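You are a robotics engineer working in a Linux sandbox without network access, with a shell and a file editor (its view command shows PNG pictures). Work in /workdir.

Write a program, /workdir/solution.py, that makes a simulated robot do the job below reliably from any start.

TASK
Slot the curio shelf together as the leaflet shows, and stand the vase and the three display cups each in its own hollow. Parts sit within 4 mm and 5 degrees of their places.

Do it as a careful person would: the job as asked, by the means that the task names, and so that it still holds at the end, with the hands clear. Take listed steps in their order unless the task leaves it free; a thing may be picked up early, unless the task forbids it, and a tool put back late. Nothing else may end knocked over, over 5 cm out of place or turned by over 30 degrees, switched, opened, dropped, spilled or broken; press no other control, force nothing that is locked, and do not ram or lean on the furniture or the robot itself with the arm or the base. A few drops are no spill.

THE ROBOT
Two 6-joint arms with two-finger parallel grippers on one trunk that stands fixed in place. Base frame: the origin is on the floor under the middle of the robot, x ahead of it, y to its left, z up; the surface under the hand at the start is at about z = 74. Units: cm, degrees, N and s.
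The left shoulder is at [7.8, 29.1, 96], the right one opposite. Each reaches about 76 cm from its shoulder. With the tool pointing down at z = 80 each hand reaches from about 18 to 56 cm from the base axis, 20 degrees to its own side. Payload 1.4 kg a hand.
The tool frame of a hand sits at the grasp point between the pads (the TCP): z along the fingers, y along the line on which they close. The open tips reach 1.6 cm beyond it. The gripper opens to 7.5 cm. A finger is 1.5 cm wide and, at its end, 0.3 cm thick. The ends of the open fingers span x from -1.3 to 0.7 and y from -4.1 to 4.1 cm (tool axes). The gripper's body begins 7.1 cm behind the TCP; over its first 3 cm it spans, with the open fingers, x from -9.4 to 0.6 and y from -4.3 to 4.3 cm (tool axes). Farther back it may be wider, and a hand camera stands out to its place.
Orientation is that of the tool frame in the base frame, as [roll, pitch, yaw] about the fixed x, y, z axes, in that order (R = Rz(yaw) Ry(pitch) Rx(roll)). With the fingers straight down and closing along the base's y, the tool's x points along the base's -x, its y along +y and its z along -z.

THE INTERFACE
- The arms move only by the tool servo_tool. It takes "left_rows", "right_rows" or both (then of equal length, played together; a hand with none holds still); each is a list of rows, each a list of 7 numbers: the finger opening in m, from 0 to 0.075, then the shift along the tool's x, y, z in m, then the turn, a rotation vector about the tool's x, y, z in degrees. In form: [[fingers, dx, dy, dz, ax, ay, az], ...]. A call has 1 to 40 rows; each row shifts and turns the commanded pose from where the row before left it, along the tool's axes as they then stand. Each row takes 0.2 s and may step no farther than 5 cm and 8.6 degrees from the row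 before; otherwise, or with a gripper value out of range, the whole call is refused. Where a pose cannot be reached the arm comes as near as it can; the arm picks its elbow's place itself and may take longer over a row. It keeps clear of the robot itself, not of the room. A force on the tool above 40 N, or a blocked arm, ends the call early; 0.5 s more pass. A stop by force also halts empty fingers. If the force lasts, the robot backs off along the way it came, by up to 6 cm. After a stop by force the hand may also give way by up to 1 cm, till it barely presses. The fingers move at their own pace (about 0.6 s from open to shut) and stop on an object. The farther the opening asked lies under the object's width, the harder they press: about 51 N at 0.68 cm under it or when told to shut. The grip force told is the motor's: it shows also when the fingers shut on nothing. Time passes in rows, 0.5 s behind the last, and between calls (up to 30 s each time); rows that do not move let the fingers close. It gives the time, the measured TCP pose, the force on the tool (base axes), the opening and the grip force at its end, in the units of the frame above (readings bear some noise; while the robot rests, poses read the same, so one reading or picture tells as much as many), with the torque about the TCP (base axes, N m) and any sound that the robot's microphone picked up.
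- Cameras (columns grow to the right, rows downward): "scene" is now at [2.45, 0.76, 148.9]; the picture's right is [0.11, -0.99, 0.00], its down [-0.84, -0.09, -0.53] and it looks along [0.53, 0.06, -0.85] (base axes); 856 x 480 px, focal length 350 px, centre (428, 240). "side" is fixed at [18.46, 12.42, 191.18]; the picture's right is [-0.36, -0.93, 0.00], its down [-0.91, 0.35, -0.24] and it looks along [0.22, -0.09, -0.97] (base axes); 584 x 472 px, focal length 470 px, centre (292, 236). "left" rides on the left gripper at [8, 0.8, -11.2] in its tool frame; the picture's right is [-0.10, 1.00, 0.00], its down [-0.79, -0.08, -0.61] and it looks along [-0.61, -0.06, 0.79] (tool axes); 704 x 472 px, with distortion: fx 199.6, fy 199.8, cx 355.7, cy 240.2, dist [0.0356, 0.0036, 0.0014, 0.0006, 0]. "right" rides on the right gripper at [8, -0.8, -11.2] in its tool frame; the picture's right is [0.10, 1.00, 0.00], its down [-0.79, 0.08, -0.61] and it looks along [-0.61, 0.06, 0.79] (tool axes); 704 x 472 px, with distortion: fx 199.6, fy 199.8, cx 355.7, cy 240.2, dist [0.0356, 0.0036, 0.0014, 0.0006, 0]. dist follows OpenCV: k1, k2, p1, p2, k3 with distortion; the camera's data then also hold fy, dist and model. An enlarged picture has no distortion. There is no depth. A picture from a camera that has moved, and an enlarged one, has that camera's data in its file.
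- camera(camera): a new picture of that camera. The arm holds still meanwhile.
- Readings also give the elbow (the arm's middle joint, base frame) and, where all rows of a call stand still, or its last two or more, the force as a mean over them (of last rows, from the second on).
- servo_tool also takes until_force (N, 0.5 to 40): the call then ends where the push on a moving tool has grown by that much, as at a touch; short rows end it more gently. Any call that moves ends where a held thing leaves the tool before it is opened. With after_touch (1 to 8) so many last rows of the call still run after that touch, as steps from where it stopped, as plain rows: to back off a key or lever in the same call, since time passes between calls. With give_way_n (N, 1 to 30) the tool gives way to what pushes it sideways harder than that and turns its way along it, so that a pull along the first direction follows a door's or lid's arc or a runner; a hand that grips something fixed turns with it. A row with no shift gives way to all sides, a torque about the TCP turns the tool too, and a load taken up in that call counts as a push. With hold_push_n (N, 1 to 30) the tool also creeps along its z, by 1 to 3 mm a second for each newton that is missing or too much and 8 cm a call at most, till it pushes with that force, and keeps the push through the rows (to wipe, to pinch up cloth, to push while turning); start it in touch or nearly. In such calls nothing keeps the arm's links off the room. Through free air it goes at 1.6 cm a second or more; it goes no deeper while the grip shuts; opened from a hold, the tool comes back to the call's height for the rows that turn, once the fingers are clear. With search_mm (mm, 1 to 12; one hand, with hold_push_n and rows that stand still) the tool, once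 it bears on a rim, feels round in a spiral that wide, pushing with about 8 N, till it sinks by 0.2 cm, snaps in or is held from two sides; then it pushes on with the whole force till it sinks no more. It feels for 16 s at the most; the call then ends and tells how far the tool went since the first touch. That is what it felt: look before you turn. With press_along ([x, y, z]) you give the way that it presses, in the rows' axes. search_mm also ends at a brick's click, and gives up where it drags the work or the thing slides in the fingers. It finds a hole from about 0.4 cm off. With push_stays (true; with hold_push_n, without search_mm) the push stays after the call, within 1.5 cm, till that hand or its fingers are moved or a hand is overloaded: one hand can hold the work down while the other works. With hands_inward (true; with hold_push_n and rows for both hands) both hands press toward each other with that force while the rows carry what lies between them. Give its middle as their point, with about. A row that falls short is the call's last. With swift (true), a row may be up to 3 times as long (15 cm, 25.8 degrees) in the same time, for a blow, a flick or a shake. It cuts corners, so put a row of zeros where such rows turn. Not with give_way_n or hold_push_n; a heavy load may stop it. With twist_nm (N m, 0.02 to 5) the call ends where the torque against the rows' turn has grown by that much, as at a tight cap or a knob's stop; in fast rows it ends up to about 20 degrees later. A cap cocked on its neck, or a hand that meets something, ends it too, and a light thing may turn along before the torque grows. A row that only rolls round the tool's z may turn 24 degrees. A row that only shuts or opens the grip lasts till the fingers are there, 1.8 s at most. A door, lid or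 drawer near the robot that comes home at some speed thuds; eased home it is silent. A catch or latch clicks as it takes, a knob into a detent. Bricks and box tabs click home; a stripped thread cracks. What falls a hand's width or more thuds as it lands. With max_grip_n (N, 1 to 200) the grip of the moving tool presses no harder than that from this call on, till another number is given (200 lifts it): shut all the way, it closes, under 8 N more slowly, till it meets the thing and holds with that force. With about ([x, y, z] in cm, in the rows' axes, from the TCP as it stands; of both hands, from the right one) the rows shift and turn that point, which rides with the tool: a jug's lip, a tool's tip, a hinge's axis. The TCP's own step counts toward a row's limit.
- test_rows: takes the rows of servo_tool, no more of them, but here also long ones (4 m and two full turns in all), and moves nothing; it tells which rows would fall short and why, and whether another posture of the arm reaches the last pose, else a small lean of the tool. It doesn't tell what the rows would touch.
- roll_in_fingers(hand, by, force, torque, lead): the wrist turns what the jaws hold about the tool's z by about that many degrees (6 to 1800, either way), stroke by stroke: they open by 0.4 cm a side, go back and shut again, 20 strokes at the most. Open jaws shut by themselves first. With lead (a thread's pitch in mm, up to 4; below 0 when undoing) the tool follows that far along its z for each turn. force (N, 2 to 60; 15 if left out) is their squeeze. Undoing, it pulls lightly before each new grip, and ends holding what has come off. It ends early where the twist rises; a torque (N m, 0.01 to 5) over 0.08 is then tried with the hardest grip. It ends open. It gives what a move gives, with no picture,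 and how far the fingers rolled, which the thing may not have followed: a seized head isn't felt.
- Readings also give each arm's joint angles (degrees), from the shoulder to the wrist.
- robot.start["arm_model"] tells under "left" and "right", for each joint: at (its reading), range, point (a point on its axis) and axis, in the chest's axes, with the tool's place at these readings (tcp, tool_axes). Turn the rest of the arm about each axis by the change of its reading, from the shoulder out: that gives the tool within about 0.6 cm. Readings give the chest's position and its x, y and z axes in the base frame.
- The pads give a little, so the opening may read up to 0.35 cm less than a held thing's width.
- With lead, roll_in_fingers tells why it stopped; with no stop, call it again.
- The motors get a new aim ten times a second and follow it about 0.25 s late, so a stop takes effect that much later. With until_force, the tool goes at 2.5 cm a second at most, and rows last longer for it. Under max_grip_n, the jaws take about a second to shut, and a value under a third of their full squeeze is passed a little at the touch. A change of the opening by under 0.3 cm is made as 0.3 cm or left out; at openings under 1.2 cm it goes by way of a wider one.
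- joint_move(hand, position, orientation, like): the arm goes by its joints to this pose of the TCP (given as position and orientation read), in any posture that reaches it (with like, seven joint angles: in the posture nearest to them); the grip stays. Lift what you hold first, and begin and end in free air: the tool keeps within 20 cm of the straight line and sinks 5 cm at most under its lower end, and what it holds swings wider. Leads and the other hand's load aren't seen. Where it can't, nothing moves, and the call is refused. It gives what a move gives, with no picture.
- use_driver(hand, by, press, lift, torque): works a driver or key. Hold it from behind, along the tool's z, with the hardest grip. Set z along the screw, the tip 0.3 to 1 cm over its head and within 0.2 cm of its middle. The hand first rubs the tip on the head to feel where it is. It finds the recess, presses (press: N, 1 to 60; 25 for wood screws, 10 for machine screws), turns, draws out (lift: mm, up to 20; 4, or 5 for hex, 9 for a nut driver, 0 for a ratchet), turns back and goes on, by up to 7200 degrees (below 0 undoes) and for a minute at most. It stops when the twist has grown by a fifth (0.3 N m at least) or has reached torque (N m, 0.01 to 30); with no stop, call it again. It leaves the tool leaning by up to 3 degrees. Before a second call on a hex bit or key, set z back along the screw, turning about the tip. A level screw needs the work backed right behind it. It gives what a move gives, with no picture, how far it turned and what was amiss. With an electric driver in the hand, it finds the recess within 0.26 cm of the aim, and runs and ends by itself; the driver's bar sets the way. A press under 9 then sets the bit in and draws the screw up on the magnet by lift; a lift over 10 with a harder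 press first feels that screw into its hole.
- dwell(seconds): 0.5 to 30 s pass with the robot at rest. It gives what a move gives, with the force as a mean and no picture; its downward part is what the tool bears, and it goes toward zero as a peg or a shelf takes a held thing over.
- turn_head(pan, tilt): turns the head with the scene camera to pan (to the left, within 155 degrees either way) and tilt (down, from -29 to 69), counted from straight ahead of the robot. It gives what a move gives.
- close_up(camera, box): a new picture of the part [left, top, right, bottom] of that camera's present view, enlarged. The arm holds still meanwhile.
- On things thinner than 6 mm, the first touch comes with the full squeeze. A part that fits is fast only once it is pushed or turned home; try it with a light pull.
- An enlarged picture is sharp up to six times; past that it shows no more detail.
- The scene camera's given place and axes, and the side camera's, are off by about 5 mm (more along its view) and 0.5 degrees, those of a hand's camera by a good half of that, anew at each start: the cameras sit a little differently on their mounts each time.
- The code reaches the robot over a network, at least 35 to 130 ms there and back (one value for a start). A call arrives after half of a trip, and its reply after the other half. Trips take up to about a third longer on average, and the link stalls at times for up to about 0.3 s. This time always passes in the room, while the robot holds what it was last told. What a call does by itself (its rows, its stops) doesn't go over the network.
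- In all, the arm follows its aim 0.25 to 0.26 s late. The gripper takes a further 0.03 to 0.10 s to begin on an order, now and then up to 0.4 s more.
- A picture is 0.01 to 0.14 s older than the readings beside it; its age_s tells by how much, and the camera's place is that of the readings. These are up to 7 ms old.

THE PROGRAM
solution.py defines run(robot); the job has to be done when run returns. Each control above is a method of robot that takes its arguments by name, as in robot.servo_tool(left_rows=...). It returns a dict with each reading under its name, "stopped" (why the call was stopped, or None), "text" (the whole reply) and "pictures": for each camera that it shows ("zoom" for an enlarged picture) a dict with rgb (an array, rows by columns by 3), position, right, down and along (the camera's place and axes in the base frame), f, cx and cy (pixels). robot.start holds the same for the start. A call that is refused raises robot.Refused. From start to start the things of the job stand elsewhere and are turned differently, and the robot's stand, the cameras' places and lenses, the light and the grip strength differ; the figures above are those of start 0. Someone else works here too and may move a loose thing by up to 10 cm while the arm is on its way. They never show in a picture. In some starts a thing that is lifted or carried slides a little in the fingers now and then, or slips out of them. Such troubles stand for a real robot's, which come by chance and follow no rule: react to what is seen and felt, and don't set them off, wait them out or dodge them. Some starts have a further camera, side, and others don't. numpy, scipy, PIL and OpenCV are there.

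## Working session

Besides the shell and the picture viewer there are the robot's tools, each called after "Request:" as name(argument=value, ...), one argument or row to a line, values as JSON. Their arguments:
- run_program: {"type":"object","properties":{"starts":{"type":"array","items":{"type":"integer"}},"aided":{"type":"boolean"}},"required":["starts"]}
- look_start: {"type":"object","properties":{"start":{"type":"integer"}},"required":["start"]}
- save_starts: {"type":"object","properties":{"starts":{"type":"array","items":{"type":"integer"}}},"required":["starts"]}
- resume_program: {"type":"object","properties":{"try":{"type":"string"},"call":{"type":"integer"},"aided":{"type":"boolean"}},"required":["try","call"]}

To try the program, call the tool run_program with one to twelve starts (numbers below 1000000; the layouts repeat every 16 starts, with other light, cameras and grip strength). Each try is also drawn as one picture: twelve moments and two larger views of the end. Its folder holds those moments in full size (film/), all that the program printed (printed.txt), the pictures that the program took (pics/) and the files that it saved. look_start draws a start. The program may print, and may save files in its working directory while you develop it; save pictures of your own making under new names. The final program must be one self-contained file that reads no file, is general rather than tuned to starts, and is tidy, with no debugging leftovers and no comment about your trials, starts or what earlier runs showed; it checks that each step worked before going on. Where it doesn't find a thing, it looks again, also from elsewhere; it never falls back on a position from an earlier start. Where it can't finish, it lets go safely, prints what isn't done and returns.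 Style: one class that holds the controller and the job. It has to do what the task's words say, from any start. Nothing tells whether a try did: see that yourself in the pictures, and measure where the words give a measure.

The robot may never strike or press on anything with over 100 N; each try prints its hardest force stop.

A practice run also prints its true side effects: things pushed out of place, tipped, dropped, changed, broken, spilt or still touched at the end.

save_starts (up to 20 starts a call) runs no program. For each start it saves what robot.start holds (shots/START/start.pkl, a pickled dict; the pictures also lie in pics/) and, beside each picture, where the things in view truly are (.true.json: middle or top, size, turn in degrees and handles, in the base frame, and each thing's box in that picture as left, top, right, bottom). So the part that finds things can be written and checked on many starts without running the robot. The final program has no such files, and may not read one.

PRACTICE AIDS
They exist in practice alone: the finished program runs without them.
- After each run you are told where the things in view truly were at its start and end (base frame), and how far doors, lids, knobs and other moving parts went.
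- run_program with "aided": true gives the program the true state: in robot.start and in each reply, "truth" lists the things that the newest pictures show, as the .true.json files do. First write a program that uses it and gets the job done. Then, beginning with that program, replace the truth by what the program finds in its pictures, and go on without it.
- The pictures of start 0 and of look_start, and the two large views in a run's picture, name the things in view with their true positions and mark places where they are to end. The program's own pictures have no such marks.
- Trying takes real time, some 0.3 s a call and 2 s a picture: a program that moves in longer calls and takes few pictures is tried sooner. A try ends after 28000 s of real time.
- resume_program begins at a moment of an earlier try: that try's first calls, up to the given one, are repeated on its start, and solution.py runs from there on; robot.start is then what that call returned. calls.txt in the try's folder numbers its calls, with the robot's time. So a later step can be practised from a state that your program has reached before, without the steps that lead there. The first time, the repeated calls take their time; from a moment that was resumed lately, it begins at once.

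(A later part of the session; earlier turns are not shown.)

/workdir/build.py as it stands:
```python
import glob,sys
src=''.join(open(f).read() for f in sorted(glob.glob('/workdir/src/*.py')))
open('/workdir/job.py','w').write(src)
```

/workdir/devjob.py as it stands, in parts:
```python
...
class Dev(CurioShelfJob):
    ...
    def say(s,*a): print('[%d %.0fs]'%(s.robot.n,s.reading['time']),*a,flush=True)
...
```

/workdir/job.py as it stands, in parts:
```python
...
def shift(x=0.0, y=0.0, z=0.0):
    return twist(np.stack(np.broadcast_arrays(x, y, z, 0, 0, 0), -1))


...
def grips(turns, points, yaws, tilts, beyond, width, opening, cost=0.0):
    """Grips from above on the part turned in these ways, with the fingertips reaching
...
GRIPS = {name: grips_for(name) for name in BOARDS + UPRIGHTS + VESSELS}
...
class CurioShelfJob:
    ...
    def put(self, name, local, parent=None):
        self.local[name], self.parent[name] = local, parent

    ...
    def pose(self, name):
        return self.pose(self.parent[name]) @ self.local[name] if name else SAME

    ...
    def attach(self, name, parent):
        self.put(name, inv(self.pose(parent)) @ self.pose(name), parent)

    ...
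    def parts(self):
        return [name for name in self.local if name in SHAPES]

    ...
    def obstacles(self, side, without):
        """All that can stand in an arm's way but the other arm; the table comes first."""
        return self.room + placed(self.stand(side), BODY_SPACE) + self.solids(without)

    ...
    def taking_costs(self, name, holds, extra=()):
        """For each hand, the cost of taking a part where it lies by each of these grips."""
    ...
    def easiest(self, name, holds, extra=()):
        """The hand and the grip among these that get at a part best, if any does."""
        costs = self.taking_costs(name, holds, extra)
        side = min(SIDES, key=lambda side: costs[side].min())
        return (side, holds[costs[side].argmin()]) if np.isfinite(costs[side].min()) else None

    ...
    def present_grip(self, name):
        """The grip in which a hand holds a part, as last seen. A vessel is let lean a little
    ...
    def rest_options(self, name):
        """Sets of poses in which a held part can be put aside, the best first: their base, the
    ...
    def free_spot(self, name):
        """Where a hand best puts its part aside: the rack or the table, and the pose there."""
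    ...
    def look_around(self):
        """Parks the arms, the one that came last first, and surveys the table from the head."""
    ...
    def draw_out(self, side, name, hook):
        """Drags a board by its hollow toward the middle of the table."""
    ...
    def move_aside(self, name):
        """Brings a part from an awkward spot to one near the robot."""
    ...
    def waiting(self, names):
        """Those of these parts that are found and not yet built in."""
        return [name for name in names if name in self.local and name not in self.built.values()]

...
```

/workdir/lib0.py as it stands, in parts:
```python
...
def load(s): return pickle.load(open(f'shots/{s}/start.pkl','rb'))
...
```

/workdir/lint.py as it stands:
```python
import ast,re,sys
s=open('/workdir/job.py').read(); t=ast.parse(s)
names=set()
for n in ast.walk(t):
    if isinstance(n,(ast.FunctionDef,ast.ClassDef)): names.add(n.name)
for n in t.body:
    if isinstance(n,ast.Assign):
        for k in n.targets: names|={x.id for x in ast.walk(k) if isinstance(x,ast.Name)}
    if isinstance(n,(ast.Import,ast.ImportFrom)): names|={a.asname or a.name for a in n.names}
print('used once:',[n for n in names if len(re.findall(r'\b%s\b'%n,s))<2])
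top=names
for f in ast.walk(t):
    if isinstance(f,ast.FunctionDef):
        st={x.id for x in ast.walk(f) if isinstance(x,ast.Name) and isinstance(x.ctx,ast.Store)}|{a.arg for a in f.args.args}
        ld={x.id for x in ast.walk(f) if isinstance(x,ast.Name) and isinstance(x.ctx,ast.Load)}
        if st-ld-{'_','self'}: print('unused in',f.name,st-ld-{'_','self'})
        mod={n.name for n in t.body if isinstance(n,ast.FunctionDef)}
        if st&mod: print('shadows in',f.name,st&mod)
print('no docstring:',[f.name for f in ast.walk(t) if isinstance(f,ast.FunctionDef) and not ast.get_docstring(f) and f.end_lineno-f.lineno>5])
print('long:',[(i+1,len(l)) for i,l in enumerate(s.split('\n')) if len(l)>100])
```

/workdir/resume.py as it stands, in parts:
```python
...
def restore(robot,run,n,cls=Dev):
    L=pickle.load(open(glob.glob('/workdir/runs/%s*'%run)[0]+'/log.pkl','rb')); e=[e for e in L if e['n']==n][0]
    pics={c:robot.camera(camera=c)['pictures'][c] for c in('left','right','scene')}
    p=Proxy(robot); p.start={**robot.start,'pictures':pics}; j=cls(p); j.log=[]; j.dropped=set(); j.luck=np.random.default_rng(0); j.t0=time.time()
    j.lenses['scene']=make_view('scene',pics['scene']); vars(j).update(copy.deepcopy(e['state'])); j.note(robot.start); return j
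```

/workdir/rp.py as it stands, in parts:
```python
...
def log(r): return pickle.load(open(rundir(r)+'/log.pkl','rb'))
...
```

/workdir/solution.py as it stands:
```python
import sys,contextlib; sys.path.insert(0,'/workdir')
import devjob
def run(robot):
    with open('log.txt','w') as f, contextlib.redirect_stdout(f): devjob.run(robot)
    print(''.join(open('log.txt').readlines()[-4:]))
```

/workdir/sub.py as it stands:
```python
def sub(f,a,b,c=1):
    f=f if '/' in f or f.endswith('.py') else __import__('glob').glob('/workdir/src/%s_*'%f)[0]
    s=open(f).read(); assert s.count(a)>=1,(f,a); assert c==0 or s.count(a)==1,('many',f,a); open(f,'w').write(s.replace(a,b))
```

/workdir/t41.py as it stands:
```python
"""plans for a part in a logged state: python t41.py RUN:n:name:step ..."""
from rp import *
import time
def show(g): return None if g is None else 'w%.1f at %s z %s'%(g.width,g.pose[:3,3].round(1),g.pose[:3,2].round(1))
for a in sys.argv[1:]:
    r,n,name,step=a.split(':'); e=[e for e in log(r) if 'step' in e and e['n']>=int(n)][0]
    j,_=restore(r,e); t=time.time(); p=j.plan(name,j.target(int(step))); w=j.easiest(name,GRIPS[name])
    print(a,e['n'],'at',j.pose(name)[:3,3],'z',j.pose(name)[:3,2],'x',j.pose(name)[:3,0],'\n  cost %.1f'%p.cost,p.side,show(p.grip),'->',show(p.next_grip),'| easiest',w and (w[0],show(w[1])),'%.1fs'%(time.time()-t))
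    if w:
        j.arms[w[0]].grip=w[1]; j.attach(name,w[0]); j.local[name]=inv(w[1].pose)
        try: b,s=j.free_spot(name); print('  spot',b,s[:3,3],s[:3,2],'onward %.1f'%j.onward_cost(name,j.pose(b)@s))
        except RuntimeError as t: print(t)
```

```bash
cd /workdir && cat rp.py | head -40; cat resume.py; cat exp2.py | head -40; cat exp_solution.py; cat > t42.py <<'E'
"""which part blocks: python t42.py RUN:n:name"""
from rp import *
import time
for a in sys.argv[1:]:
    r,n,name=a.split(':'); e=[e for e in log(r) if 'step' in e and e['n']>=int(n)][0]
    j,_=restore(r,e); print(a,'at',j.pose(name)[:3,3],'strays',list(j.strays))
    for o in j.parts():
        if o==name or norm((j.pose(o)-j.pose(name))[:2,3])>30: continue
        keep=j.local[o]
        kids={k:j.local[k] for k in j.local if j.parent[k]==o}
        j.local[o]=shift(z=-200)@keep
        for k in kids: j.local[k]=inv(j.local[o])@keep@kids[k]
        c=j.taking_costs(name,GRIPS[name]); j.local[o]=keep; j.local.update(kids)
        print('  without',o,j.pose(o)[:3,3],{s:round(float(v.min()),1) for s,v in c.items()})
E
python t42.py "031_start120:259:vase" "030_start100:100:tall upright"
```

```text
"""replay: python rp.py RUN [call numbers] -> overlays in v/a.png (before=red, after=green)"""
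import sys,glob,pickle,cv2,numpy as np
exec(open('/workdir/build.py').read())
from job import *; from lib0 import load,pic; from mont import mont; from types import SimpleNamespace as NS
np.set_printoptions(precision=2,suppress=True,linewidth=200)
def rundir(r): return glob.glob('/workdir/runs/%s*'%r)[0]
def log(r): return pickle.load(open(rundir(r)+'/log.pkl','rb'))
def restore(r,e):
    import copy
    j=CurioShelfJob(NS(start=load(0))); vars(j).update(copy.deepcopy(e['state']))
    calls=[int(l.split()[0]) for l in open(rundir(r)+'/calls.txt') if 'close_up' in l]; fs=sorted(glob.glob(rundir(r)+'/pics/*_zoom.png'),key=lambda f:int(f.split('/')[-1].split('_')[0]))
    return j,[make_view(c,pic(fs[calls.index(n)][:-4])) for n,c in e.get('pics',[])]
def overlay(j,view,z=1,g=.7,im=None,col=(0,255,0)):
    if im is None:
        im=np.ascontiguousarray((255*(view.rgb/255.)**g).astype(np.uint8)[:,:,::-1])
        if z!=1: im=cv2.resize(im,None,fx=z,fy=z,interpolation=cv2.INTER_CUBIC)
    for n,(P,D) in j.visible_edges(view,j.parts()).items():
        for u in j.spots(view,carry(j.pose(n),P)):
            u=(u+.5)*z-.5; cv2.circle(im,(int(u[0]*16),int(u[1]*16)),12,col,-1,cv2.LINE_AA,4)
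    return im
if __name__=='__main__':
    r=sys.argv[1]; ims=[]
    for e in log(r):
        if 'pics' in e and str(e['n']) in sys.argv[2:]:
            j,views=restore(r,e); j.local=e['after']
            for v in views:
                im=overlay(j,v); im=im if v.camera=='scene' else np.ascontiguousarray(im[::-1,::-1]); cv2.putText(im,str(e['n']),(5,20),0,.7,(0,255,255),2); ims.append(im)
    mont(ims,'/workdir/v/a.png',cols=2,g=1)
"""helpers for resume_program experiments: restore the logged state of an earlier dev run"""
import pickle,copy,glob,time
from devjob import *
from types import SimpleNamespace as NS
def restore(robot,run,n,cls=Dev):
    L=pickle.load(open(glob.glob('/workdir/runs/%s*'%run)[0]+'/log.pkl','rb')); e=[e for e in L if e['n']==n][0]
    pics={c:robot.camera(camera=c)['pictures'][c] for c in('left','right','scene')}
    p=Proxy(robot); p.start={**robot.start,'pictures':pics}; j=cls(p); j.log=[]; j.dropped=set(); j.luck=np.random.default_rng(0); j.t0=time.time()
    j.lenses['scene']=make_view('scene',pics['scene']); vars(j).update(copy.deepcopy(e['state'])); j.note(robot.start); return j
from resume import *
class X(Dev):
    split=False
    def foot(s,side,name):
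        return carry(s.pose(name),feet(name)).mean(0)-carry(s.target(s.step),feet(name)).mean(0)
    def play(s,side,aims,rest=3,trust=0.0,**o):
        if not s.split: return super().play(side,aims,rest,trust,**o)
        arm=s.arms[side]; q0=s.q0
        for k in range(0,len(aims),2):
            super().play(side,aims[k:k+2],0,trust if k+2>=len(aims) else 0,**o)
            print('   ',k,'aim',arm.aim-q0,'q',arm.joints-q0,'cmd',arm.command-s.c0,'foot',s.foot(side,s.name))
def run(robot):
    j=restore(robot,'026_start96',593,X); side,name=j.side,j.name='right','short upright 2'; j.step=step=j.ready_steps()[0]
    j.look(side,name); target=lambda:j.target(step); under=['plinth']+[j.built[k] for k in STEPS[step][3]]
    costs = j.placing_costs(side, name, target() @ symmetries(name), [j.present_grip(name)], 'plinth'); j.local[name] = j.local[name] @ inv(symmetries(name)[costs.argmin()])
    
    for split in (False,)*6:
        h=j.line_up(side,name,target,under,TENON); j.sink(side,carry(j.pose(name),feet(name)).mean(0),h-TENON+.55); m=j.miss(side,name,target,under)
        j.q0=j.arms[side].joints.copy(); j.c0=j.arms[side].command.copy(); j.split=split; j.press(side,name,m.gaps,3,True); j.split=False; m=j.miss(side,name,target,under)
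        j.lift_off(side,name,target)
import sys,contextlib,traceback; sys.path.insert(0,'/workdir')
import exp2
def run(robot):
    with open('log.txt','w') as f, contextlib.redirect_stdout(f):
        try: exp2.run(robot)
        except Exception: traceback.print_exc(file=f)
    print(''.join(open('log.txt').readlines()[-4:]))
031_start120:259:vase at [52.26 36.46 76.48] strays ['vase']
  without plinth [54.55 14.8  75.3 ] {'left': inf, 'right': inf}
  without long board [40.64 21.84 74.6 ] {'left': inf, 'right': inf}
  without short upright 4 [56.56 28.12 79.6 ] {'left': inf, 'right': inf}
  without short upright 5 [54.48 14.3  79.6 ] {'left': inf, 'right': inf}
  without blue cup [55.94 24.54 84.95] {'left': inf, 'right': inf}
  without yellow cup [56.22 42.18 75.46] {'left': 6.1, 'right': inf}
  without red cup [59.49 54.76 75.46] {'left': inf, 'right': inf}
  without medium board [55.51 21.17 83.2 ] {'left': inf, 'right': inf}
030_start100:100:tall upright at [ 60.94 -15.85  76.17] strays ['tall upright']
  without leaflet [83.22 -0.74 87.05] {'left': inf, 'right': inf}
  without short board [42.6   2.03 74.6 ] {'left': inf, 'right': inf}
  without rack [ 49.59 -15.44  75.  ] {'left': inf, 'right': inf}
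  without short upright 1 [ 45.53 -21.95  79.05] {'left': inf, 'right': inf}
  without short upright 2 [ 54.31 -14.89  79.01] {'left': inf, 'right': 1.9}
  without short upright 3 [ 44.83 -16.01  79.05] {'left': inf, 'right': inf}
  without short upright 5 [60.99  5.41 79.6 ] {'left': inf, 'right': inf}
```

```bash
cd /workdir && cat > ed16.py <<'E'
from sub import sub
sub('g','''    def taking_costs(self, name, holds, extra=()):
        """For each hand, the cost of taking a part where it lies by each of these grips."""
''','''    def taking_costs(self, name, holds, extra=(), without=()):
        """For each hand, the cost of taking a part where it lies by each of these grips,
        also with extra solids about or without some other parts."""
''')
sub('g','self.obstacles(side, [name]) + list(extra)','self.obstacles(side, [name, *without]) + list(extra)')
sub('g','''    def easiest(self, name, holds, extra=()):
        """The hand and the grip among these that get at a part best, if any does."""
        costs = self.taking_costs(name, holds, extra)
''','''    def easiest(self, name, holds, extra=(), without=()):
        """The hand and the grip among these that get at a part best, if any does."""
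        costs = self.taking_costs(name, holds, extra, without)
''')
sub('g','''    def headroom(self''','''    def blocker(self, name):
        """A part that the hands can take, and without which they would get at this one."""
        return next((other for other in self.waiting(GRIPS)
                     if self.easiest(name, GRIPS[name], without=[other])
                     and self.easiest(other, GRIPS[other])), None)

    def headroom(self''')
sub('g','''    def free_spot(self, name):
        """Where a hand best puts its part aside: the rack or the table, and the pose there."""
        side, grip = self.parent[name], self.present_grip(name)
        for base, poses, crowding in self.rest_options(name):
''','''    def free_spot(self, name, shunned):
        """Where a hand best puts its part aside, well away from the shunned parts: the rack or
        the table, and the pose there."""
        side, grip = self.parent[name], self.present_grip(name)
        for base, poses, crowding in self.rest_options(name):
            for other in shunned:
                crowding += np.maximum(20 - norm((poses - self.pose(other))[:, :2, 3], axis=1), 0)
''')
sub('h','''    def look_from_hands(self''','''    def look_again(self):
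        """Surveys the table in the midst of a step, which can go on only if nothing has gone."""
        known, built = set(self.local), dict(self.built)
        self.look_around()
        if known - set(self.local) or built != self.built:
            raise RuntimeError("things aren't where they were")

    def look_from_hands(self''')
sub('h','''    def move_aside(self, name):
        """Brings a part from an awkward spot to one near the robot."""
''','''    def move_aside(self, name, shunned=()):
        """Brings a part from an awkward spot to one near the robot. One that no grip gets at is
        drawn out, or the part that blocks it is moved instead."""
''')
sub('h','''                self.draw_out(way[0], name, way[1])
                return self.look_around()
''','''                self.draw_out(way[0], name, way[1])
                return self.look_again()
            elif other := self.blocker(name):
                return self.move_aside(other, [name])
''')
sub('h','self.free_spot(name)','self.free_spot(name, shunned)')
sub('h','''@ spot):
                return self.look_around()''','''@ spot):
                return self.look_again()''')
E
python ed16.py; python build.py; python lint.py; sed -i 's/j.free_spot(name)/j.free_spot(name,())/' t41.py; grep -n "free_spot\|move_aside" *.py | grep -v "^ed\|^job\|^solution" | cut -c1-160
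cat > t43.py <<'E'
from rp import *
import time
for a in sys.argv[1:]:
    r,n,name=a.split(':'); e=[e for e in log(r) if 'step' in e and e['n']>=int(n)][0]
    j,_=restore(r,e); t=time.time(); o=j.blocker(name); print(a,e['n'],'blocker',o,j.pose(o)[:3,3],'%.1fs'%(time.time()-t))
    w=j.easiest(o,GRIPS[o]); j.arms[w[0]].grip=w[1]; j.attach(o,w[0]); j.local[o]=inv(w[1].pose)
    b,s=j.free_spot(o,[name]); print('  spot',b,(j.pose(b)@s)[:3,3],'%.1fs'%(time.time()-t)); j.put(o,s,b); print('  then',j.easiest(name,GRIPS[name]) is not None)
E
python t43.py "031_start120:259:vase" "030_start100:100:tall upright"
```

```text
used once: ['__init__']
no docstring: ['__init__', 'cost']
long: []
t16.py:9:j.arms[side].grip=g; j.put(name,inv(g.pose),side); t=time.time(); B,P=j.free_spot(name); print(P.round(2),time.time()-t)
t16.py:12:    g=[g for g in GRIPS[name] if g.width==w][3]; old=j.local[name],j.parent[name]; j.arms['right'].grip=g; j.put(name,inv(g.pose),'right'); t=time.tim
t41.py:11:        try: b,s=j.free_spot(name,()); print('  spot',b,s[:3,3],s[:3,2],'onward %.1f'%j.onward_cost(name,j.pose(b)@s))
031_start120:259:vase 259 blocker yellow cup [56.22 42.18 75.46] 0.1s
  spot None [40.   -2.   75.46] 6.8s
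  then True
030_start100:100:tall upright 105 blocker short upright 2 [ 54.31 -14.89  79.01] 0.1s
  spot rack [ 44.1  -10.06  79.  ] 0.2s
  then True
```

```bash
cd /workdir && cp exp2.py exp2_old.py && cat > exp2.py <<'E'
from resume import *
def run(robot):
    r,n,last=min([('031_start120',259,7),('030_start100',105,4)],key=lambda c:abs([e for e in pickle.load(open(glob.glob('/workdir/runs/%s*'%c[0])[0]+'/log.pkl','rb')) if e['n']==c[1]][0]['state']['reading']['time']-robot.start['time']))
    cfg.STEPS_MAX=last; j=restore(robot,r,n); j.run(); j.say('END')
E
cp exp_solution.py solution.py; sed -n '257,261p' runs/031_start120/calls.txt | cut -c1-120; sed -n '103,107p' runs/030_start100/calls.txt | cut -c1-120
```

```text
257 524.9 s close_up
258 525.0 s close_up
259 525.1 s close_up
260 529.4 s close_up
261 529.5 s close_up
103 217.1 s close_up
104 217.2 s close_up
105 217.3 s close_up
106 220.8 s close_up
107 220.9 s close_up
```

Request:
resume_program(
  try="031_start120",
  call=255,
  aided=true,
)

```text
start 120: the program ran to its end; ended at 825 s after 147 calls; force stops 0; side effects: none; picture: runs/032_start120/film.png
truly, at the start (base frame, cm): shelf plinth middle [55.1, 14.4, 75.3], turned -99.0 degrees; short upright middle [34.8, -11.9, 79.0], turned -76.0 degrees; short upright middle [36.3, -17.7, 79.0], turned -76.0 degrees; short upright middle [37.8, -23.5, 79.0], turned -76.0 degrees; short upright middle [44.1, -9.5, 79.0], turned -76.0 degrees; short upright middle [45.6, -15.3, 79.0], turned -76.0 degrees; tall upright middle [47.1, -21.1, 82.6], turned -76.0 degrees; medium shelf board middle [32.0, 27.6, 74.6], turned 83.0 degrees; display cup middle [33.7, 51.8, 75.5], turned 29.0 degrees; long shelf board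 middle [41.3, 21.6, 74.6], turned -92.0 degrees; display cup middle [57.1, 41.8, 75.5], turned 175.0 degrees; short shelf board middle [33.0, 9.0, 74.6], turned -92.0 degrees; display cup middle [60.6, 54.3, 75.5], turned 47.0 degrees; bud vase middle [41.9, 51.0, 78.8], turned -19.0 degrees; slotted block middle [41.0, -16.5, 75.0], turned -76.0 degrees; drip pan middle [46.5, -36.5, 75.1], turned 0.0 degrees
truly, at the end (base frame, cm): shelf plinth middle [55.1, 14.4, 75.3], turned -99.0 degrees; short upright middle [55.0, 13.9, 79.6], turned -99.0 degrees; short upright middle [36.3, -17.9, 79.0], turned -76.0 degrees; short upright middle [56.0, 19.8, 86.8], turned -99.0 degrees; short upright middle [57.2, 27.7, 79.6], turned -99.0 degrees; short upright middle [45.7, -15.6, 79.0], turned -76.0 degrees; tall upright middle [52.9, 1.1, 83.2], turned -100.0 degrees; medium shelf board middle [56.1, 20.8, 83.2], turned -99.0 degrees; display cup middle [56.6, 24.1, 85.0], turned -46.0 degrees; long shelf board middle [41.3, 21.6, 74.6], turned -92.0 degrees; display cup middle [40.1, -2.2, 75.5], turned 94.0 degrees; short shelf board middle [33.0, 9.0, 74.6], turned -92.0 degrees; display cup middle [60.6, 54.3, 75.5], turned 47.0 degrees; bud vase middle [53.9, 7.5, 81.0], turned -124.0 degrees
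[138 815s]   placed real 330s robot 270s
[144 824s] SURVEY 1s missing [] built 7 off {}
Not in place: long board, yellow cup, short upright, short upright, short board, red cup
[144 824s] END
```

Request:
resume_program(
  try="030_start100",
  call=101,
  aided=true,
)

```text
start 100: the program ran to its end; ended at 566 s after 166 calls; force stops 0; side effects: none; picture: runs/033_start100/film.png
truly, at the start (base frame, cm): shelf plinth middle [60.1, 18.4, 75.3], turned 92.0 degrees; short upright middle [43.8, -10.4, 79.0], turned -83.0 degrees; short upright middle [44.5, -16.4, 79.0], turned -83.0 degrees; short upright middle [45.1, -22.3, 79.0], turned -83.0 degrees; short upright middle [53.3, -9.3, 79.0], turned -83.0 degrees; short upright middle [54.0, -15.3, 79.0], turned -83.0 degrees; tall upright middle [54.7, -21.3, 82.6], turned -83.0 degrees; medium shelf board middle [38.5, 28.9, 74.6], turned -91.0 degrees; display cup middle [35.3, 46.6, 75.5], turned 167.0 degrees; long shelf board middle [48.0, 20.8, 74.6], turned -97.0 degrees; display cup middle [53.2, 51.9, 75.5], turned 99.0 degrees; short shelf board middle [42.3, 1.6, 74.6], turned 166.0 degrees; display cup middle [51.5, 43.9, 75.5], turned 75.0 degrees; bud vase middle [81.2, 45.4, 78.8], turned 18.0 degrees; notched bearer middle [51.5, -47.2, 75.0], turned 0.0 degrees; drip pan middle [51.5, -36.5, 75.1], turned 0.0 degrees
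truly, at the end (base frame, cm): shelf plinth middle [60.1, 18.4, 75.3], turned 92.0 degrees; short upright middle [60.7, 4.9, 79.6], turned -88.0 degrees; short upright middle [44.4, -16.4, 79.0], turned -83.0 degrees; short upright middle [45.1, -22.4, 79.0], turned -83.0 degrees; short upright middle [60.1, 18.9, 79.6], turned -88.0 degrees; short upright middle [43.8, -10.4, 79.0], turned -83.0 degrees; tall upright middle [59.6, 31.9, 83.2], turned -87.0 degrees; medium shelf board middle [60.3, 11.9, 83.2], turned 92.0 degrees; display cup middle [35.3, 46.6, 75.5], turned 167.0 degrees; long shelf board middle [48.0, 20.8, 74.6], turned -97.0 degrees; display cup middle [53.2, 51.9, 75.5], turned 99.0 degrees; short shelf board middle [42.3, 1.6, 74.6], turned 166.0 degrees; display cup middle [51.5, 43.9, 75.5], turned 75.0 degrees; bud vase middle [81.2, 45.4, 78.8], turned 18.0 degrees
[157 553s]   placed real 394s robot 327s
[163 565s] SURVEY 1s missing [] built 4 off {}
Not in place: blue cup, vase, short upright, long board, yellow cup, short upright, short upright, short board, red cup
[163 565s] END
```

```bash
cd /workdir && python build.py && python lint.py && (OMP_NUM_THREADS=1 timeout 280 python dry.py -v 1 4 9 11 12 14 | sed 's/cpu [0-9]*s//' | diff - base_dry.txt | head) ; cp job.py solution.py; cp job.py solution_v2.py; rm -rf src_v9; cp -r src src_v9; grep -n "open(\|import " solution.py
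```

```text
used once: ['__init__']
no docstring: ['__init__', 'cost']
long: []
11:from contextlib import suppress
12:from functools import partial
13:from itertools import pairwise, product
14:from types import SimpleNamespace
16:import cv2
17:import numpy as np
18:from numpy.linalg import inv, norm
19:from scipy.linalg import block_diag
20:from scipy.optimize import nnls
21:from scipy.spatial import ConvexHull
22:from scipy.spatial.transform import Rotation
```

Request:
run_program(
  starts=[202,203,204,205,206,207,208,209,210,211,212,213],
)

```text
start 202: the program ran to its end; ended at 1148 s after 562 calls; force stops 0; side effects: none; picture: runs/034_start202/film.png
truly, at the start (base frame, cm): shelf plinth middle [55.0, 6.0, 75.3], turned -79.0 degrees; short upright middle [44.8, -20.4, 79.0], turned -78.0 degrees; short upright middle [46.1, -26.3, 79.0], turned -78.0 degrees; short upright middle [47.3, -32.2, 79.0], turned -78.0 degrees; short upright middle [54.2, -18.4, 79.0], turned -78.0 degrees; short upright middle [55.4, -24.3, 79.0], turned -78.0 degrees; tall upright middle [56.7, -30.2, 82.6], turned -78.0 degrees; medium shelf board middle [32.0, 20.5, 74.6], turned -85.0 degrees; display cup middle [41.8, 28.9, 75.5], turned -66.0 degrees; long shelf board middle [40.8, 4.6, 74.6], turned -92.0 degrees; display cup middle [69.9, 27.7, 75.5], turned -15.0 degrees; short shelf board middle [31.7, -13.5, 74.6], turned -89.0 degrees; display cup middle [50.6, 28.9, 75.5], turned -50.0 degrees; bud vase middle [64.8, 40.2, 78.8], turned 72.0 degrees; drip pan middle [46.5, -46.5, 75.1], turned 0.0 degrees; notched bearer middle [46.5, -57.2, 75.0], turned 0.0 degrees
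truly, at the end (base frame, cm): shelf plinth middle [55.0, 6.0, 75.3], turned -79.0 degrees; short upright middle [52.5, 19.3, 79.6], turned -79.0 degrees; short upright middle [54.8, 7.1, 94.0], turned -80.0 degrees; short upright middle [53.9, 11.4, 86.8], turned -79.0 degrees; short upright middle [55.0, 5.5, 79.6], turned -80.0 degrees; short upright middle [56.6, -2.7, 94.0], turned -79.0 degrees; tall upright middle [57.4, -7.3, 83.2], turned -79.0 degrees; medium shelf board middle [53.7, 12.4, 83.2], turned -80.0 degrees; display cup middle [53.1, 15.6, 85.0], turned -140.0 degrees; long shelf board middle [55.7, 2.0, 90.4], turned -79.0 degrees; display cup middle [55.7, 2.2, 92.2], turned -15.0 degrees; short shelf board middle [55.7, 2.2, 97.6], turned -80.0 degrees; display cup middle [55.7, 2.1, 99.4], turned -32.0 degrees; bud vase middle [56.2, -1.0, 81.0], turned 35.0 degrees
Setback: the short upright 5 isn't where it was.

start 203: the program ran to its end; ended at 1591 s after 784 calls; force stops 0; side effects: none; picture: runs/034_start203/film.png
truly, at the start (base frame, cm): shelf plinth middle [53.0, 14.0, 75.3], turned -90.0 degrees; short upright middle [53.1, -11.1, 79.0], turned -94.0 degrees; short upright middle [52.6, -17.1, 79.0], turned -94.0 degrees; short upright middle [52.2, -23.1, 79.0], turned -94.0 degrees; short upright middle [62.7, -11.9, 79.0], turned -94.0 degrees; short upright middle [62.2, -17.8, 79.0], turned -94.0 degrees; tall upright middle [61.8, -23.8, 82.6], turned -94.0 degrees; medium shelf board middle [33.0, 17.1, 74.6], turned -101.0 degrees; display cup middle [42.2, 24.3, 75.5], turned -83.0 degrees; long shelf board middle [64.0, 12.0, 74.6], turned 90.0 degrees; display cup middle [35.7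, 51.8, 75.5], turned -35.0 degrees; short shelf board middle [32.8, -5.3, 74.6], turned -76.0 degrees; display cup middle [48.4, 39.4, 75.5], turned 125.0 degrees; bud vase middle [62.4, 43.3, 78.8], turned 124.0 degrees; notched bearer middle [46.5, -47.2, 75.0], turned 0.0 degrees; notched bearer middle [46.5, -51.5, 75.0], turned 0.0 degrees
truly, at the end (base frame, cm): shelf plinth middle [53.0, 14.0, 75.3], turned -90.0 degrees; short upright middle [53.0, 27.5, 79.6], turned -90.0 degrees; short upright middle [53.0, 13.5, 79.6], turned -90.0 degrees; short upright middle [53.0, 15.2, 94.0], turned -90.0 degrees; short upright middle [53.0, 19.5, 86.8], turned -90.0 degrees; short upright middle [53.0, 5.2, 94.0], turned -91.0 degrees; tall upright middle [53.0, 0.5, 83.2], turned -90.0 degrees; medium shelf board middle [53.0, 20.5, 83.2], turned -90.0 degrees; display cup middle [52.9, 23.8, 85.0], turned -93.0 degrees; long shelf board middle [53.0, 10.0, 90.4], turned -90.0 degrees; display cup middle [53.1, 10.2, 92.2], turned -163.0 degrees; short shelf board middle [53.1, 10.2, 97.6], turned -90.0 degrees; display cup middle [53.1, 10.1, 99.7], turned 122.0 degrees; bud vase middle [53.2, 7.0, 81.0], turned 88.0 degrees
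Setback: the left arm stopped: stopped in row 9 (left hand): the held thing left the tool; the commanded pose is now the measured one.
Setback: the red cup doesn't sit right.
Setback: the red cup doesn't sit right.
Setback: the red cup doesn't sit right.
Setback: the red cup doesn't sit right.

start 204: the program ran to its end; ended at 1389 s after 665 calls; force stops 0; side effects: none; picture: runs/034_start204/film.png
truly, at the start (base frame, cm): shelf plinth middle [49.4, 7.3, 75.3], turned 93.0 degrees; short upright middle [39.8, -17.5, 79.0], turned -74.0 degrees; short upright middle [41.4, -23.3, 79.0], turned -74.0 degrees; short upright middle [43.1, -29.0, 79.0], turned -74.0 degrees; short upright middle [49.1, -14.9, 79.0], turned -74.0 degrees; short upright middle [50.7, -20.7, 79.0], turned -74.0 degrees; tall upright middle [52.3, -26.5, 82.6], turned -74.0 degrees; medium shelf board middle [22.3, 10.0, 74.6], turned -106.0 degrees; display cup middle [42.0, 29.8, 75.5], turned -32.0 degrees; long shelf board middle [36.0, 3.5, 74.6], turned -91.0 degrees; display cup middle [29.8, 41.4, 75.5], turned -80.0 degrees; short shelf board middle [20.1, -9.2, 74.6], turned -103.0 degrees; display cup middle [48.2, 44.0, 75.5], turned -143.0 degrees; bud vase middle [51.3, 34.1, 78.8], turned 152.0 degrees; drip pan middle [36.5, -46.5, 75.1], turned 0.0 degrees; notched bearer middle [36.5, -57.2, 75.0], turned 0.0 degrees
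truly, at the end (base frame, cm): shelf plinth middle [49.4, 7.3, 75.3], turned 93.0 degrees; short upright middle [48.9, 16.1, 94.0], turned -87.0 degrees; short upright middle [49.8, 1.8, 86.8], turned -87.0 degrees; short upright middle [49.4, 7.8, 79.6], turned -87.0 degrees; short upright middle [50.2, -6.2, 79.6], turned -87.0 degrees; short upright middle [49.5, 6.1, 94.0], turned -87.0 degrees; tall upright middle [48.7, 20.8, 83.2], turned -87.0 degrees; medium shelf board middle [49.8, 0.8, 83.2], turned 93.0 degrees; display cup middle [49.9, -2.5, 85.0], turned -17.0 degrees; long shelf board middle [49.2, 11.3, 90.4], turned 93.0 degrees; display cup middle [49.4, 11.1, 92.2], turned 172.0 degrees; short shelf board middle [49.2, 11.1, 97.6], turned -87.0 degrees; display cup middle [49.2, 11.0, 99.4], turned 135.0 degrees; bud vase middle [49.1, 14.2, 81.0], turned 43.0 degrees
Setback: the left arm stopped: stopped in row 6 (left hand): the held thing left the tool; the commanded pose is now the measured one.
Setback: the short board isn't where it was.

start 205: the program ran to its end; ended at 1350 s after 639 calls; force stops 0; side effects: none; picture: runs/034_start205/film.png
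truly, at the start (base frame, cm): shelf plinth middle [59.8, 11.2, 75.3], turned -91.0 degrees; short upright middle [42.1, -12.1, 79.0], turned -84.0 degrees; short upright middle [42.7, -18.1, 79.0], turned -84.0 degrees; short upright middle [43.4, -24.0, 79.0], turned -84.0 degrees; short upright middle [51.6, -11.1, 79.0], turned -84.0 degrees; short upright middle [52.3, -17.1, 79.0], turned -84.0 degrees; tall upright middle [52.9, -23.0, 82.6], turned -84.0 degrees; medium shelf board middle [35.8, 25.6, 74.6], turned -94.0 degrees; display cup middle [49.8, 28.2, 75.5], turned -87.0 degrees; long shelf board middle [47.1, 11.4, 74.6], turned -94.0 degrees; display cup middle [63.9, 47.4, 75.5], turned 11.0 degrees; short shelf board middle [37.3, 6.6, 74.6], turned -100.0 degrees; display cup middle [62.9, 36.6, 75.5], turned -169.0 degrees; bud vase middle [48.1, 48.1, 78.8], turned -41.0 degrees; notched bearer middle [51.5, -47.2, 75.0], turned 0.0 degrees; notched bearer middle [51.5, -51.5, 75.0], turned 0.0 degrees
truly, at the end (base frame, cm): shelf plinth middle [59.8, 11.2, 75.3], turned -91.0 degrees; short upright middle [60.0, 24.8, 79.6], turned -91.0 degrees; short upright middle [59.8, 12.5, 94.0], turned -91.0 degrees; short upright middle [59.9, 16.8, 86.8], turned -91.0 degrees; short upright middle [59.8, 10.7, 79.6], turned -91.0 degrees; short upright middle [59.6, 2.5, 94.0], turned -91.0 degrees; tall upright middle [59.6, -2.2, 83.2], turned -91.0 degrees; medium shelf board middle [59.9, 17.7, 83.2], turned -91.0 degrees; display cup middle [60.0, 21.0, 85.0], turned -72.0 degrees; long shelf board middle [59.7, 7.3, 90.4], turned -91.0 degrees; display cup middle [59.8, 7.4, 92.2], turned -21.0 degrees; short shelf board middle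 [59.7, 7.4, 97.6], turned -91.0 degrees; display cup middle [59.7, 7.3, 99.4], turned 179.0 degrees; bud vase middle [59.7, 4.2, 81.0], turned -73.0 degrees
Setback: the medium board isn't where it was.

start 206: the program ran to its end; ended at 1219 s after 600 calls; force stops 0; side effects: none; picture: runs/034_start206/film.png
truly, at the start (base frame, cm): shelf plinth middle [50.2, 11.7, 75.3], turned 104.0 degrees; short upright middle [47.8, -10.8, 79.0], turned -96.0 degrees; short upright middle [47.2, -16.8, 79.0], turned -96.0 degrees; short upright middle [46.6, -22.7, 79.0], turned -96.0 degrees; short upright middle [57.3, -11.7, 79.0], turned -96.0 degrees; short upright middle [56.7, -17.7, 79.0], turned -96.0 degrees; tall upright middle [56.2, -23.7, 82.6], turned -96.0 degrees; medium shelf board middle [26.0, 24.9, 74.6], turned -89.0 degrees; display cup middle [25.9, 54.2, 75.5], turned -167.0 degrees; long shelf board middle [48.5, 38.5, 74.6], turned -162.0 degrees; display cup middle [40.3, 50.7, 75.5], turned 106.0 degrees; short shelf board middle [32.7, -1.0, 74.6], turned 57.0 degrees; display cup middle [56.3, 52.3, 75.5], turned 93.0 degrees; bud vase middle [31.0, 40.8, 78.8], turned 22.0 degrees; notched bearer middle [41.5, -47.2, 75.0], turned 0.0 degrees; drip pan middle [41.5, -36.5, 75.1], turned 0.0 degrees
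truly, at the end (base frame, cm): shelf plinth middle [50.2, 11.7, 75.3], turned 104.0 degrees; short upright middle [53.4, -1.4, 79.6], turned -76.0 degrees; short upright middle [51.5, 6.3, 86.8], turned -76.0 degrees; short upright middle [48.1, 20.1, 94.0], turned -76.0 degrees; short upright middle [50.1, 12.2, 79.6], turned -76.0 degrees; short upright middle [50.6, 10.5, 94.0], turned -75.0 degrees; tall upright middle [46.9, 24.8, 83.2], turned -76.0 degrees; medium shelf board middle [51.7, 5.3, 83.2], turned 104.0 degrees; display cup middle [52.6, 2.1, 85.0], turned 79.0 degrees; long shelf board middle [49.3, 15.5, 90.4], turned 104.0 degrees; display cup middle [49.3, 15.3, 92.2], turned 8.0 degrees; short shelf board middle [49.3, 15.3, 97.6], turned 105.0 degrees; display cup middle [49.4, 15.2, 99.4], turned 10.0 degrees; bud vase middle [48.4, 18.5, 81.0], turned -17.0 degrees

start 207: the program ran to its end; ended at 1088 s after 549 calls; force stops 0; side effects: none; picture: runs/034_start207/film.png
truly, at the start (base frame, cm): shelf plinth middle [51.5, 7.6, 75.3], turned -79.0 degrees; short upright middle [43.7, -14.4, 79.0], turned -91.0 degrees; short upright middle [43.5, -20.4, 79.0], turned -91.0 degrees; short upright middle [43.4, -26.4, 79.0], turned -91.0 degrees; short upright middle [53.3, -14.6, 79.0], turned -91.0 degrees; short upright middle [53.1, -20.6, 79.0], turned -91.0 degrees; tall upright middle [53.0, -26.6, 82.6], turned -91.0 degrees; medium shelf board middle [33.4, 31.8, 74.6], turned 177.0 degrees; display cup middle [57.5, 30.3, 75.5], turned 22.0 degrees; long shelf board middle [36.5, 2.8, 74.6], turned -86.0 degrees; display cup middle [40.9, 46.3, 75.5], turned -6.0 degrees; short shelf board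 middle [28.2, -15.7, 74.6], turned 89.0 degrees; display cup middle [28.3, 43.0, 75.5], turned -160.0 degrees; bud vase middle [54.9, 40.4, 78.8], turned 80.0 degrees; drip pan middle [41.5, -41.5, 75.1], turned 0.0 degrees; notched bearer middle [41.5, -52.2, 75.0], turned 0.0 degrees
truly, at the end (base frame, cm): shelf plinth middle [51.5, 7.6, 75.3], turned -79.0 degrees; short upright middle [48.8, 20.9, 79.6], turned -79.0 degrees; short upright middle [50.4, 13.0, 86.8], turned -79.0 degrees; short upright middle [53.2, -1.0, 94.0], turned -79.0 degrees; short upright middle [51.6, 7.2, 79.6], turned -79.0 degrees; short upright middle [51.3, 8.8, 94.0], turned -79.0 degrees; tall upright middle [54.1, -5.6, 83.2], turned -79.0 degrees; medium shelf board middle [50.2, 14.0, 83.2], turned -79.0 degrees; display cup middle [49.6, 17.3, 85.0], turned -2.0 degrees; long shelf board middle [52.3, 3.7, 90.4], turned -79.0 degrees; display cup middle [52.3, 3.8, 92.2], turned -101.0 degrees; short shelf board middle [52.2, 3.9, 97.6], turned 101.0 degrees; display cup middle [52.2, 3.8, 99.4], turned 73.0 degrees; bud vase middle [52.8, 0.8, 81.0], turned 44.0 degrees

start 208: the program ran to its end; ended at 1206 s after 579 calls; force stops 0; side effects: none; picture: runs/034_start208/film.png
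truly, at the start (base frame, cm): shelf plinth middle [55.1, 16.6, 75.3], turned -93.0 degrees; short upright middle [44.3, -11.9, 79.0], turned -84.0 degrees; short upright middle [44.9, -17.8, 79.0], turned -84.0 degrees; short upright middle [45.5, -23.8, 79.0], turned -84.0 degrees; short upright middle [53.9, -10.9, 79.0], turned -84.0 degrees; short upright middle [54.5, -16.9, 79.0], turned -84.0 degrees; tall upright middle [55.1, -22.8, 82.6], turned -84.0 degrees; medium shelf board middle [31.5, 29.3, 74.6], turned -85.0 degrees; display cup middle [50.7, 42.1, 75.5], turned 132.0 degrees; long shelf board middle [41.9, 14.9, 74.6], turned -97.0 degrees; display cup middle [66.2, 53.4, 75.5], turned 97.0 degrees; short shelf board middle [32.9, -7.0, 74.6], turned -66.0 degrees; display cup middle [40.0, 46.5, 75.5], turned 42.0 degrees; bud vase middle [64.1, 42.1, 78.8], turned 5.0 degrees; notched bearer middle [46.5, -47.2, 75.0], turned 0.0 degrees; drip pan middle [46.5, -36.5, 75.1], turned 0.0 degrees
truly, at the end (base frame, cm): shelf plinth middle [55.1, 16.6, 75.3], turned -93.0 degrees; short upright middle [55.7, 30.0, 79.6], turned -93.0 degrees; short upright middle [55.3, 22.0, 86.8], turned -93.0 degrees; short upright middle [55.1, 17.7, 94.0], turned -93.0 degrees; short upright middle [55.0, 16.0, 79.6], turned -93.0 degrees; short upright middle [54.7, 7.7, 94.0], turned -93.0 degrees; tall upright middle [54.4, 3.1, 83.2], turned -93.0 degrees; medium shelf board middle [55.4, 23.0, 83.2], turned -93.0 degrees; display cup middle [55.5, 26.4, 85.0], turned 101.0 degrees; long shelf board middle [54.9, 12.5, 90.4], turned -93.0 degrees; display cup middle [54.8, 12.7, 92.2], turned 42.0 degrees; short shelf board middle [54.9, 12.7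, 97.6], turned -93.0 degrees; display cup middle [54.9, 12.8, 99.4], turned -56.0 degrees; bud vase middle [54.7, 9.6, 81.0], turned -26.0 degrees

start 209: the program ran to its end; ended at 1323 s after 618 calls; force stops 0; side effects: none; picture: runs/034_start209/film.png
truly, at the start (base frame, cm): shelf plinth middle [56.6, 3.7, 75.3], turned -99.0 degrees; short upright middle [35.7, -18.7, 79.0], turned -91.0 degrees; short upright middle [35.6, -24.7, 79.0], turned -91.0 degrees; short upright middle [35.6, -30.7, 79.0], turned -91.0 degrees; short upright middle [45.3, -18.8, 79.0], turned -91.0 degrees; short upright middle [45.2, -24.8, 79.0], turned -91.0 degrees; tall upright middle [45.2, -30.8, 82.6], turned -91.0 degrees; medium shelf board middle [31.1, 14.6, 74.6], turned -93.0 degrees; display cup middle [31.3, 37.8, 75.5], turned 71.0 degrees; long shelf board middle [40.7, 6.9, 74.6], turned -92.0 degrees; display cup middle [41.1, 35.1, 75.5], turned 78.0 degrees; short shelf board middle [32.5, -6.6, 74.6], turned -89.0 degrees; display cup middle [59.4, 34.4, 75.5], turned -121.0 degrees; bud vase middle [49.6, 30.0, 78.8], turned 106.0 degrees; slotted block middle [40.4, -24.8, 75.0], turned -91.0 degrees
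truly, at the end (base frame, cm): shelf plinth middle [56.6, 3.7, 75.3], turned -99.0 degrees; short upright middle [55.1, -4.9, 94.0], turned -99.0 degrees; short upright middle [56.7, 5.0, 94.0], turned -99.0 degrees; short upright middle [57.4, 9.1, 86.8], turned -99.0 degrees; short upright middle [58.7, 17.0, 79.6], turned -99.0 degrees; short upright middle [56.5, 3.2, 79.6], turned -99.0 degrees; tall upright middle [54.4, -9.6, 83.2], turned -99.0 degrees; medium shelf board middle [57.6, 10.1, 83.2], turned -99.0 degrees; display cup middle [58.1, 13.2, 85.0], turned -29.0 degrees; long shelf board middle [55.9, -0.2, 90.4], turned -99.0 degrees; display cup middle [55.9, -0.1, 92.2], turned -2.0 degrees; short shelf board middle [55.9, 0.1, 97.6], turned -99.0 degrees; display cup middle [55.8, 0.0, 99.4], turned -157.0 degrees; bud vase middle [55.5, -3.2, 81.0], turned 108.0 degrees

start 210: the program ran to its end; ended at 1172 s after 570 calls; force stops 0; side effects: none; picture: runs/034_start210/film.png
truly, at the start (base frame, cm): shelf plinth middle [56.1, 6.8, 75.3], turned -81.0 degrees; short upright middle [41.9, -15.8, 79.0], turned -91.0 degrees; short upright middle [41.8, -21.8, 79.0], turned -91.0 degrees; short upright middle [41.6, -27.8, 79.0], turned -91.0 degrees; short upright middle [51.5, -16.0, 79.0], turned -91.0 degrees; short upright middle [51.4, -22.0, 79.0], turned -91.0 degrees; tall upright middle [51.2, -28.0, 82.6], turned -91.0 degrees; medium shelf board middle [29.2, 16.7, 74.6], turned -89.0 degrees; display cup middle [36.3, 38.1, 75.5], turned -69.0 degrees; long shelf board middle [41.6, 12.4, 74.6], turned -85.0 degrees; display cup middle [69.0, 32.7, 75.5], turned 167.0 degrees; short shelf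 board middle [31.2, -10.5, 74.6], turned -102.0 degrees; display cup middle [65.3, 43.3, 75.5], turned -31.0 degrees; bud vase middle [46.7, 33.2, 78.8], turned 48.0 degrees; drip pan middle [46.5, -41.5, 75.1], turned 0.0 degrees; notched bearer middle [46.5, -52.2, 75.0], turned 0.0 degrees
truly, at the end (base frame, cm): shelf plinth middle [56.1, 6.8, 75.3], turned -81.0 degrees; short upright middle [54.1, 20.2, 79.6], turned -82.0 degrees; short upright middle [55.2, 12.3, 86.8], turned -82.0 degrees; short upright middle [57.3, -1.9, 94.0], turned -82.0 degrees; short upright middle [56.1, 6.3, 79.6], turned -82.0 degrees; short upright middle [55.9, 8.0, 94.0], turned -82.0 degrees; tall upright middle [58.1, -6.5, 83.2], turned -81.0 degrees; medium shelf board middle [55.1, 13.2, 83.2], turned -81.0 degrees; display cup middle [54.7, 16.5, 85.0], turned -169.0 degrees; long shelf board middle [56.7, 2.9, 90.4], turned -82.0 degrees; display cup middle [56.7, 3.1, 92.2], turned 146.0 degrees; short shelf board middle [56.6, 3.1, 97.6], turned -82.0 degrees; display cup middle [56.6, 3.1, 99.4], turned -66.0 degrees; bud vase middle [57.1, 0.0, 81.0], turned -34.0 degrees

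start 211: the program ran to its end; ended at 1208 s after 563 calls; force stops 0; side effects: none; picture: runs/034_start211/film.png
truly, at the start (base frame, cm): shelf plinth middle [52.2, 2.6, 75.3], turned -88.0 degrees; short upright middle [41.3, -19.8, 79.0], turned -100.0 degrees; short upright middle [40.3, -25.7, 79.0], turned -100.0 degrees; short upright middle [39.3, -31.6, 79.0], turned -100.0 degrees; short upright middle [50.8, -21.4, 79.0], turned -100.0 degrees; short upright middle [49.8, -27.3, 79.0], turned -100.0 degrees; tall upright middle [48.8, -33.2, 82.6], turned -100.0 degrees; medium shelf board middle [25.7, 19.0, 74.6], turned -98.0 degrees; display cup middle [53.7, 26.5, 75.5], turned -76.0 degrees; long shelf board middle [36.3, 5.8, 74.6], turned -100.0 degrees; display cup middle [50.9, 42.6, 75.5], turned 112.0 degrees; short shelf board middle [24.9, -7.8, 74.6], turned -96.0 degrees; display cup middle [30.4, 34.4, 75.5], turned 47.0 degrees; bud vase middle [70.8, 38.8, 78.8], turned 83.0 degrees; slotted block middle [45.0, -26.5, 75.0], turned -100.0 degrees; leaflet middle [69.7, 10.2, 87.3], turned -90.0 degrees
truly, at the end (base frame, cm): shelf plinth middle [52.2, 2.6, 75.3], turned -88.0 degrees; short upright middle [51.7, 16.1, 79.6], turned -88.0 degrees; short upright middle [52.2, 3.9, 94.0], turned -88.0 degrees; short upright middle [52.5, -6.1, 94.0], turned -89.0 degrees; short upright middle [52.3, 2.1, 79.6], turned -88.0 degrees; short upright middle [52.0, 8.2, 86.8], turned -88.0 degrees; tall upright middle [52.7, -10.9, 83.2], turned -88.0 degrees; medium shelf board middle [52.0, 9.1, 83.2], turned -87.0 degrees; display cup middle [51.8, 12.4, 85.0], turned -102.0 degrees; long shelf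 board middle [52.3, -1.4, 90.4], turned -88.0 degrees; display cup middle [52.4, -1.2, 92.2], turned 4.0 degrees; short shelf board middle [52.3, -1.1, 97.6], turned 91.0 degrees; display cup middle [52.2, -1.1, 99.4], turned 0.0 degrees; bud vase middle [52.4, -4.4, 81.0], turned 35.0 degrees

start 212: the program ran to its end; ended at 1288 s after 625 calls; force stops 0; side effects: none; picture: runs/034_start212/film.png
truly, at the start (base frame, cm): shelf plinth middle [60.1, 18.4, 75.3], turned 92.0 degrees; short upright middle [43.8, -10.4, 79.0], turned -83.0 degrees; short upright middle [44.5, -16.4, 79.0], turned -83.0 degrees; short upright middle [45.1, -22.3, 79.0], turned -83.0 degrees; short upright middle [53.3, -9.3, 79.0], turned -83.0 degrees; short upright middle [54.0, -15.3, 79.0], turned -83.0 degrees; tall upright middle [54.7, -21.3, 82.6], turned -83.0 degrees; medium shelf board middle [38.5, 28.9, 74.6], turned -91.0 degrees; display cup middle [35.3, 46.6, 75.5], turned 167.0 degrees; long shelf board middle [48.0, 20.8, 74.6], turned -97.0 degrees; display cup middle [53.2, 51.9, 75.5], turned 99.0 degrees; short shelf board middle [42.3, 1.6, 74.6], turned 166.0 degrees; display cup middle [51.5, 43.9, 75.5], turned 75.0 degrees; bud vase middle [81.2, 45.4, 78.8], turned 18.0 degrees; notched bearer middle [51.5, -47.2, 75.0], turned 0.0 degrees; drip pan middle [51.5, -36.5, 75.1], turned 0.0 degrees
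truly, at the end (base frame, cm): shelf plinth middle [60.1, 18.4, 75.3], turned 92.0 degrees; short upright middle [60.7, 5.0, 79.6], turned -88.0 degrees; short upright middle [60.3, 12.9, 86.8], turned -88.0 degrees; short upright middle [59.7, 27.2, 94.0], turned -88.0 degrees; short upright middle [60.1, 18.9, 79.6], turned -88.0 degrees; short upright middle [60.1, 17.2, 94.0], turned -88.0 degrees; tall upright middle [59.5, 31.9, 83.2], turned -88.0 degrees; medium shelf board middle [60.3, 11.9, 83.2], turned 92.0 degrees; display cup middle [60.5, 8.6, 85.0], turned 56.0 degrees; long shelf board middle [59.9, 22.4, 90.4], turned 92.0 degrees; display cup middle [60.0, 22.2, 92.2], turned 31.0 degrees; short shelf board middle [59.9, 22.3, 97.6], turned -88.0 degrees; display cup middle [59.9, 22.3, 99.4], turned 23.0 degrees; bud vase middle [59.9, 25.3, 81.0], turned 37.0 degrees
Setback: the vase is out of reach.
Setback: the vase is out of reach.
Setback: the vase is out of reach.
Setback: the vase is out of reach.
Setback: the vase is out of reach.
Setback: the vase is out of reach.
Setback: the vase is out of reach.

start 213: the program ran to its end; ended at 1169 s after 558 calls; force stops 0; side effects: none; picture: runs/034_start213/film.png
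truly, at the start (base frame, cm): shelf plinth middle [56.0, 5.5, 75.3], turned -72.0 degrees; short upright middle [44.0, -17.4, 79.0], turned -107.0 degrees; short upright middle [42.3, -23.2, 79.0], turned -107.0 degrees; short upright middle [40.5, -28.9, 79.0], turned -107.0 degrees; short upright middle [53.2, -20.2, 79.0], turned -107.0 degrees; short upright middle [51.5, -25.9, 79.0], turned -107.0 degrees; tall upright middle [49.7, -31.7, 82.6], turned -107.0 degrees; medium shelf board middle [37.0, 27.0, 74.6], turned 106.0 degrees; display cup middle [63.6, 29.2, 75.5], turned -159.0 degrees; long shelf board middle [40.9, 3.5, 74.6], turned -89.0 degrees; display cup middle [49.0, 29.9, 75.5], turned 29.0 degrees; short shelf board middle [32.1, -2.3, 74.6], turned -91.0 degrees; display cup middle [55.6, 41.0, 75.5], turned -172.0 degrees; bud vase middle [33.5, 41.7, 78.8], turned 50.0 degrees; drip pan middle [46.5, -46.5, 75.1], turned 0.0 degrees; notched bearer middle [46.5, -57.2, 75.0], turned 0.0 degrees
truly, at the end (base frame, cm): shelf plinth middle [56.0, 5.5, 75.3], turned -72.0 degrees; short upright middle [51.7, 18.3, 79.6], turned -71.0 degrees; short upright middle [54.2, 10.7, 86.8], turned -71.0 degrees; short upright middle [58.7, -2.9, 94.0], turned -72.0 degrees; short upright middle [56.2, 5.0, 79.6], turned -72.0 degrees; short upright middle [55.6, 6.6, 94.0], turned -72.0 degrees; tall upright middle [60.2, -7.3, 83.2], turned -72.0 degrees; medium shelf board middle [53.9, 11.6, 83.2], turned -71.0 degrees; display cup middle [52.9, 14.7, 85.0], turned -169.0 degrees; long shelf board middle [57.2, 1.7, 90.4], turned -72.0 degrees; display cup middle [57.3, 1.9, 92.2], turned 17.0 degrees; short shelf board middle [57.2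, 1.9, 97.6], turned -72.0 degrees; display cup middle [57.1, 2.0, 99.4], turned 101.0 degrees; bud vase middle [58.2, -1.2, 81.0], turned -52.0 degrees
```

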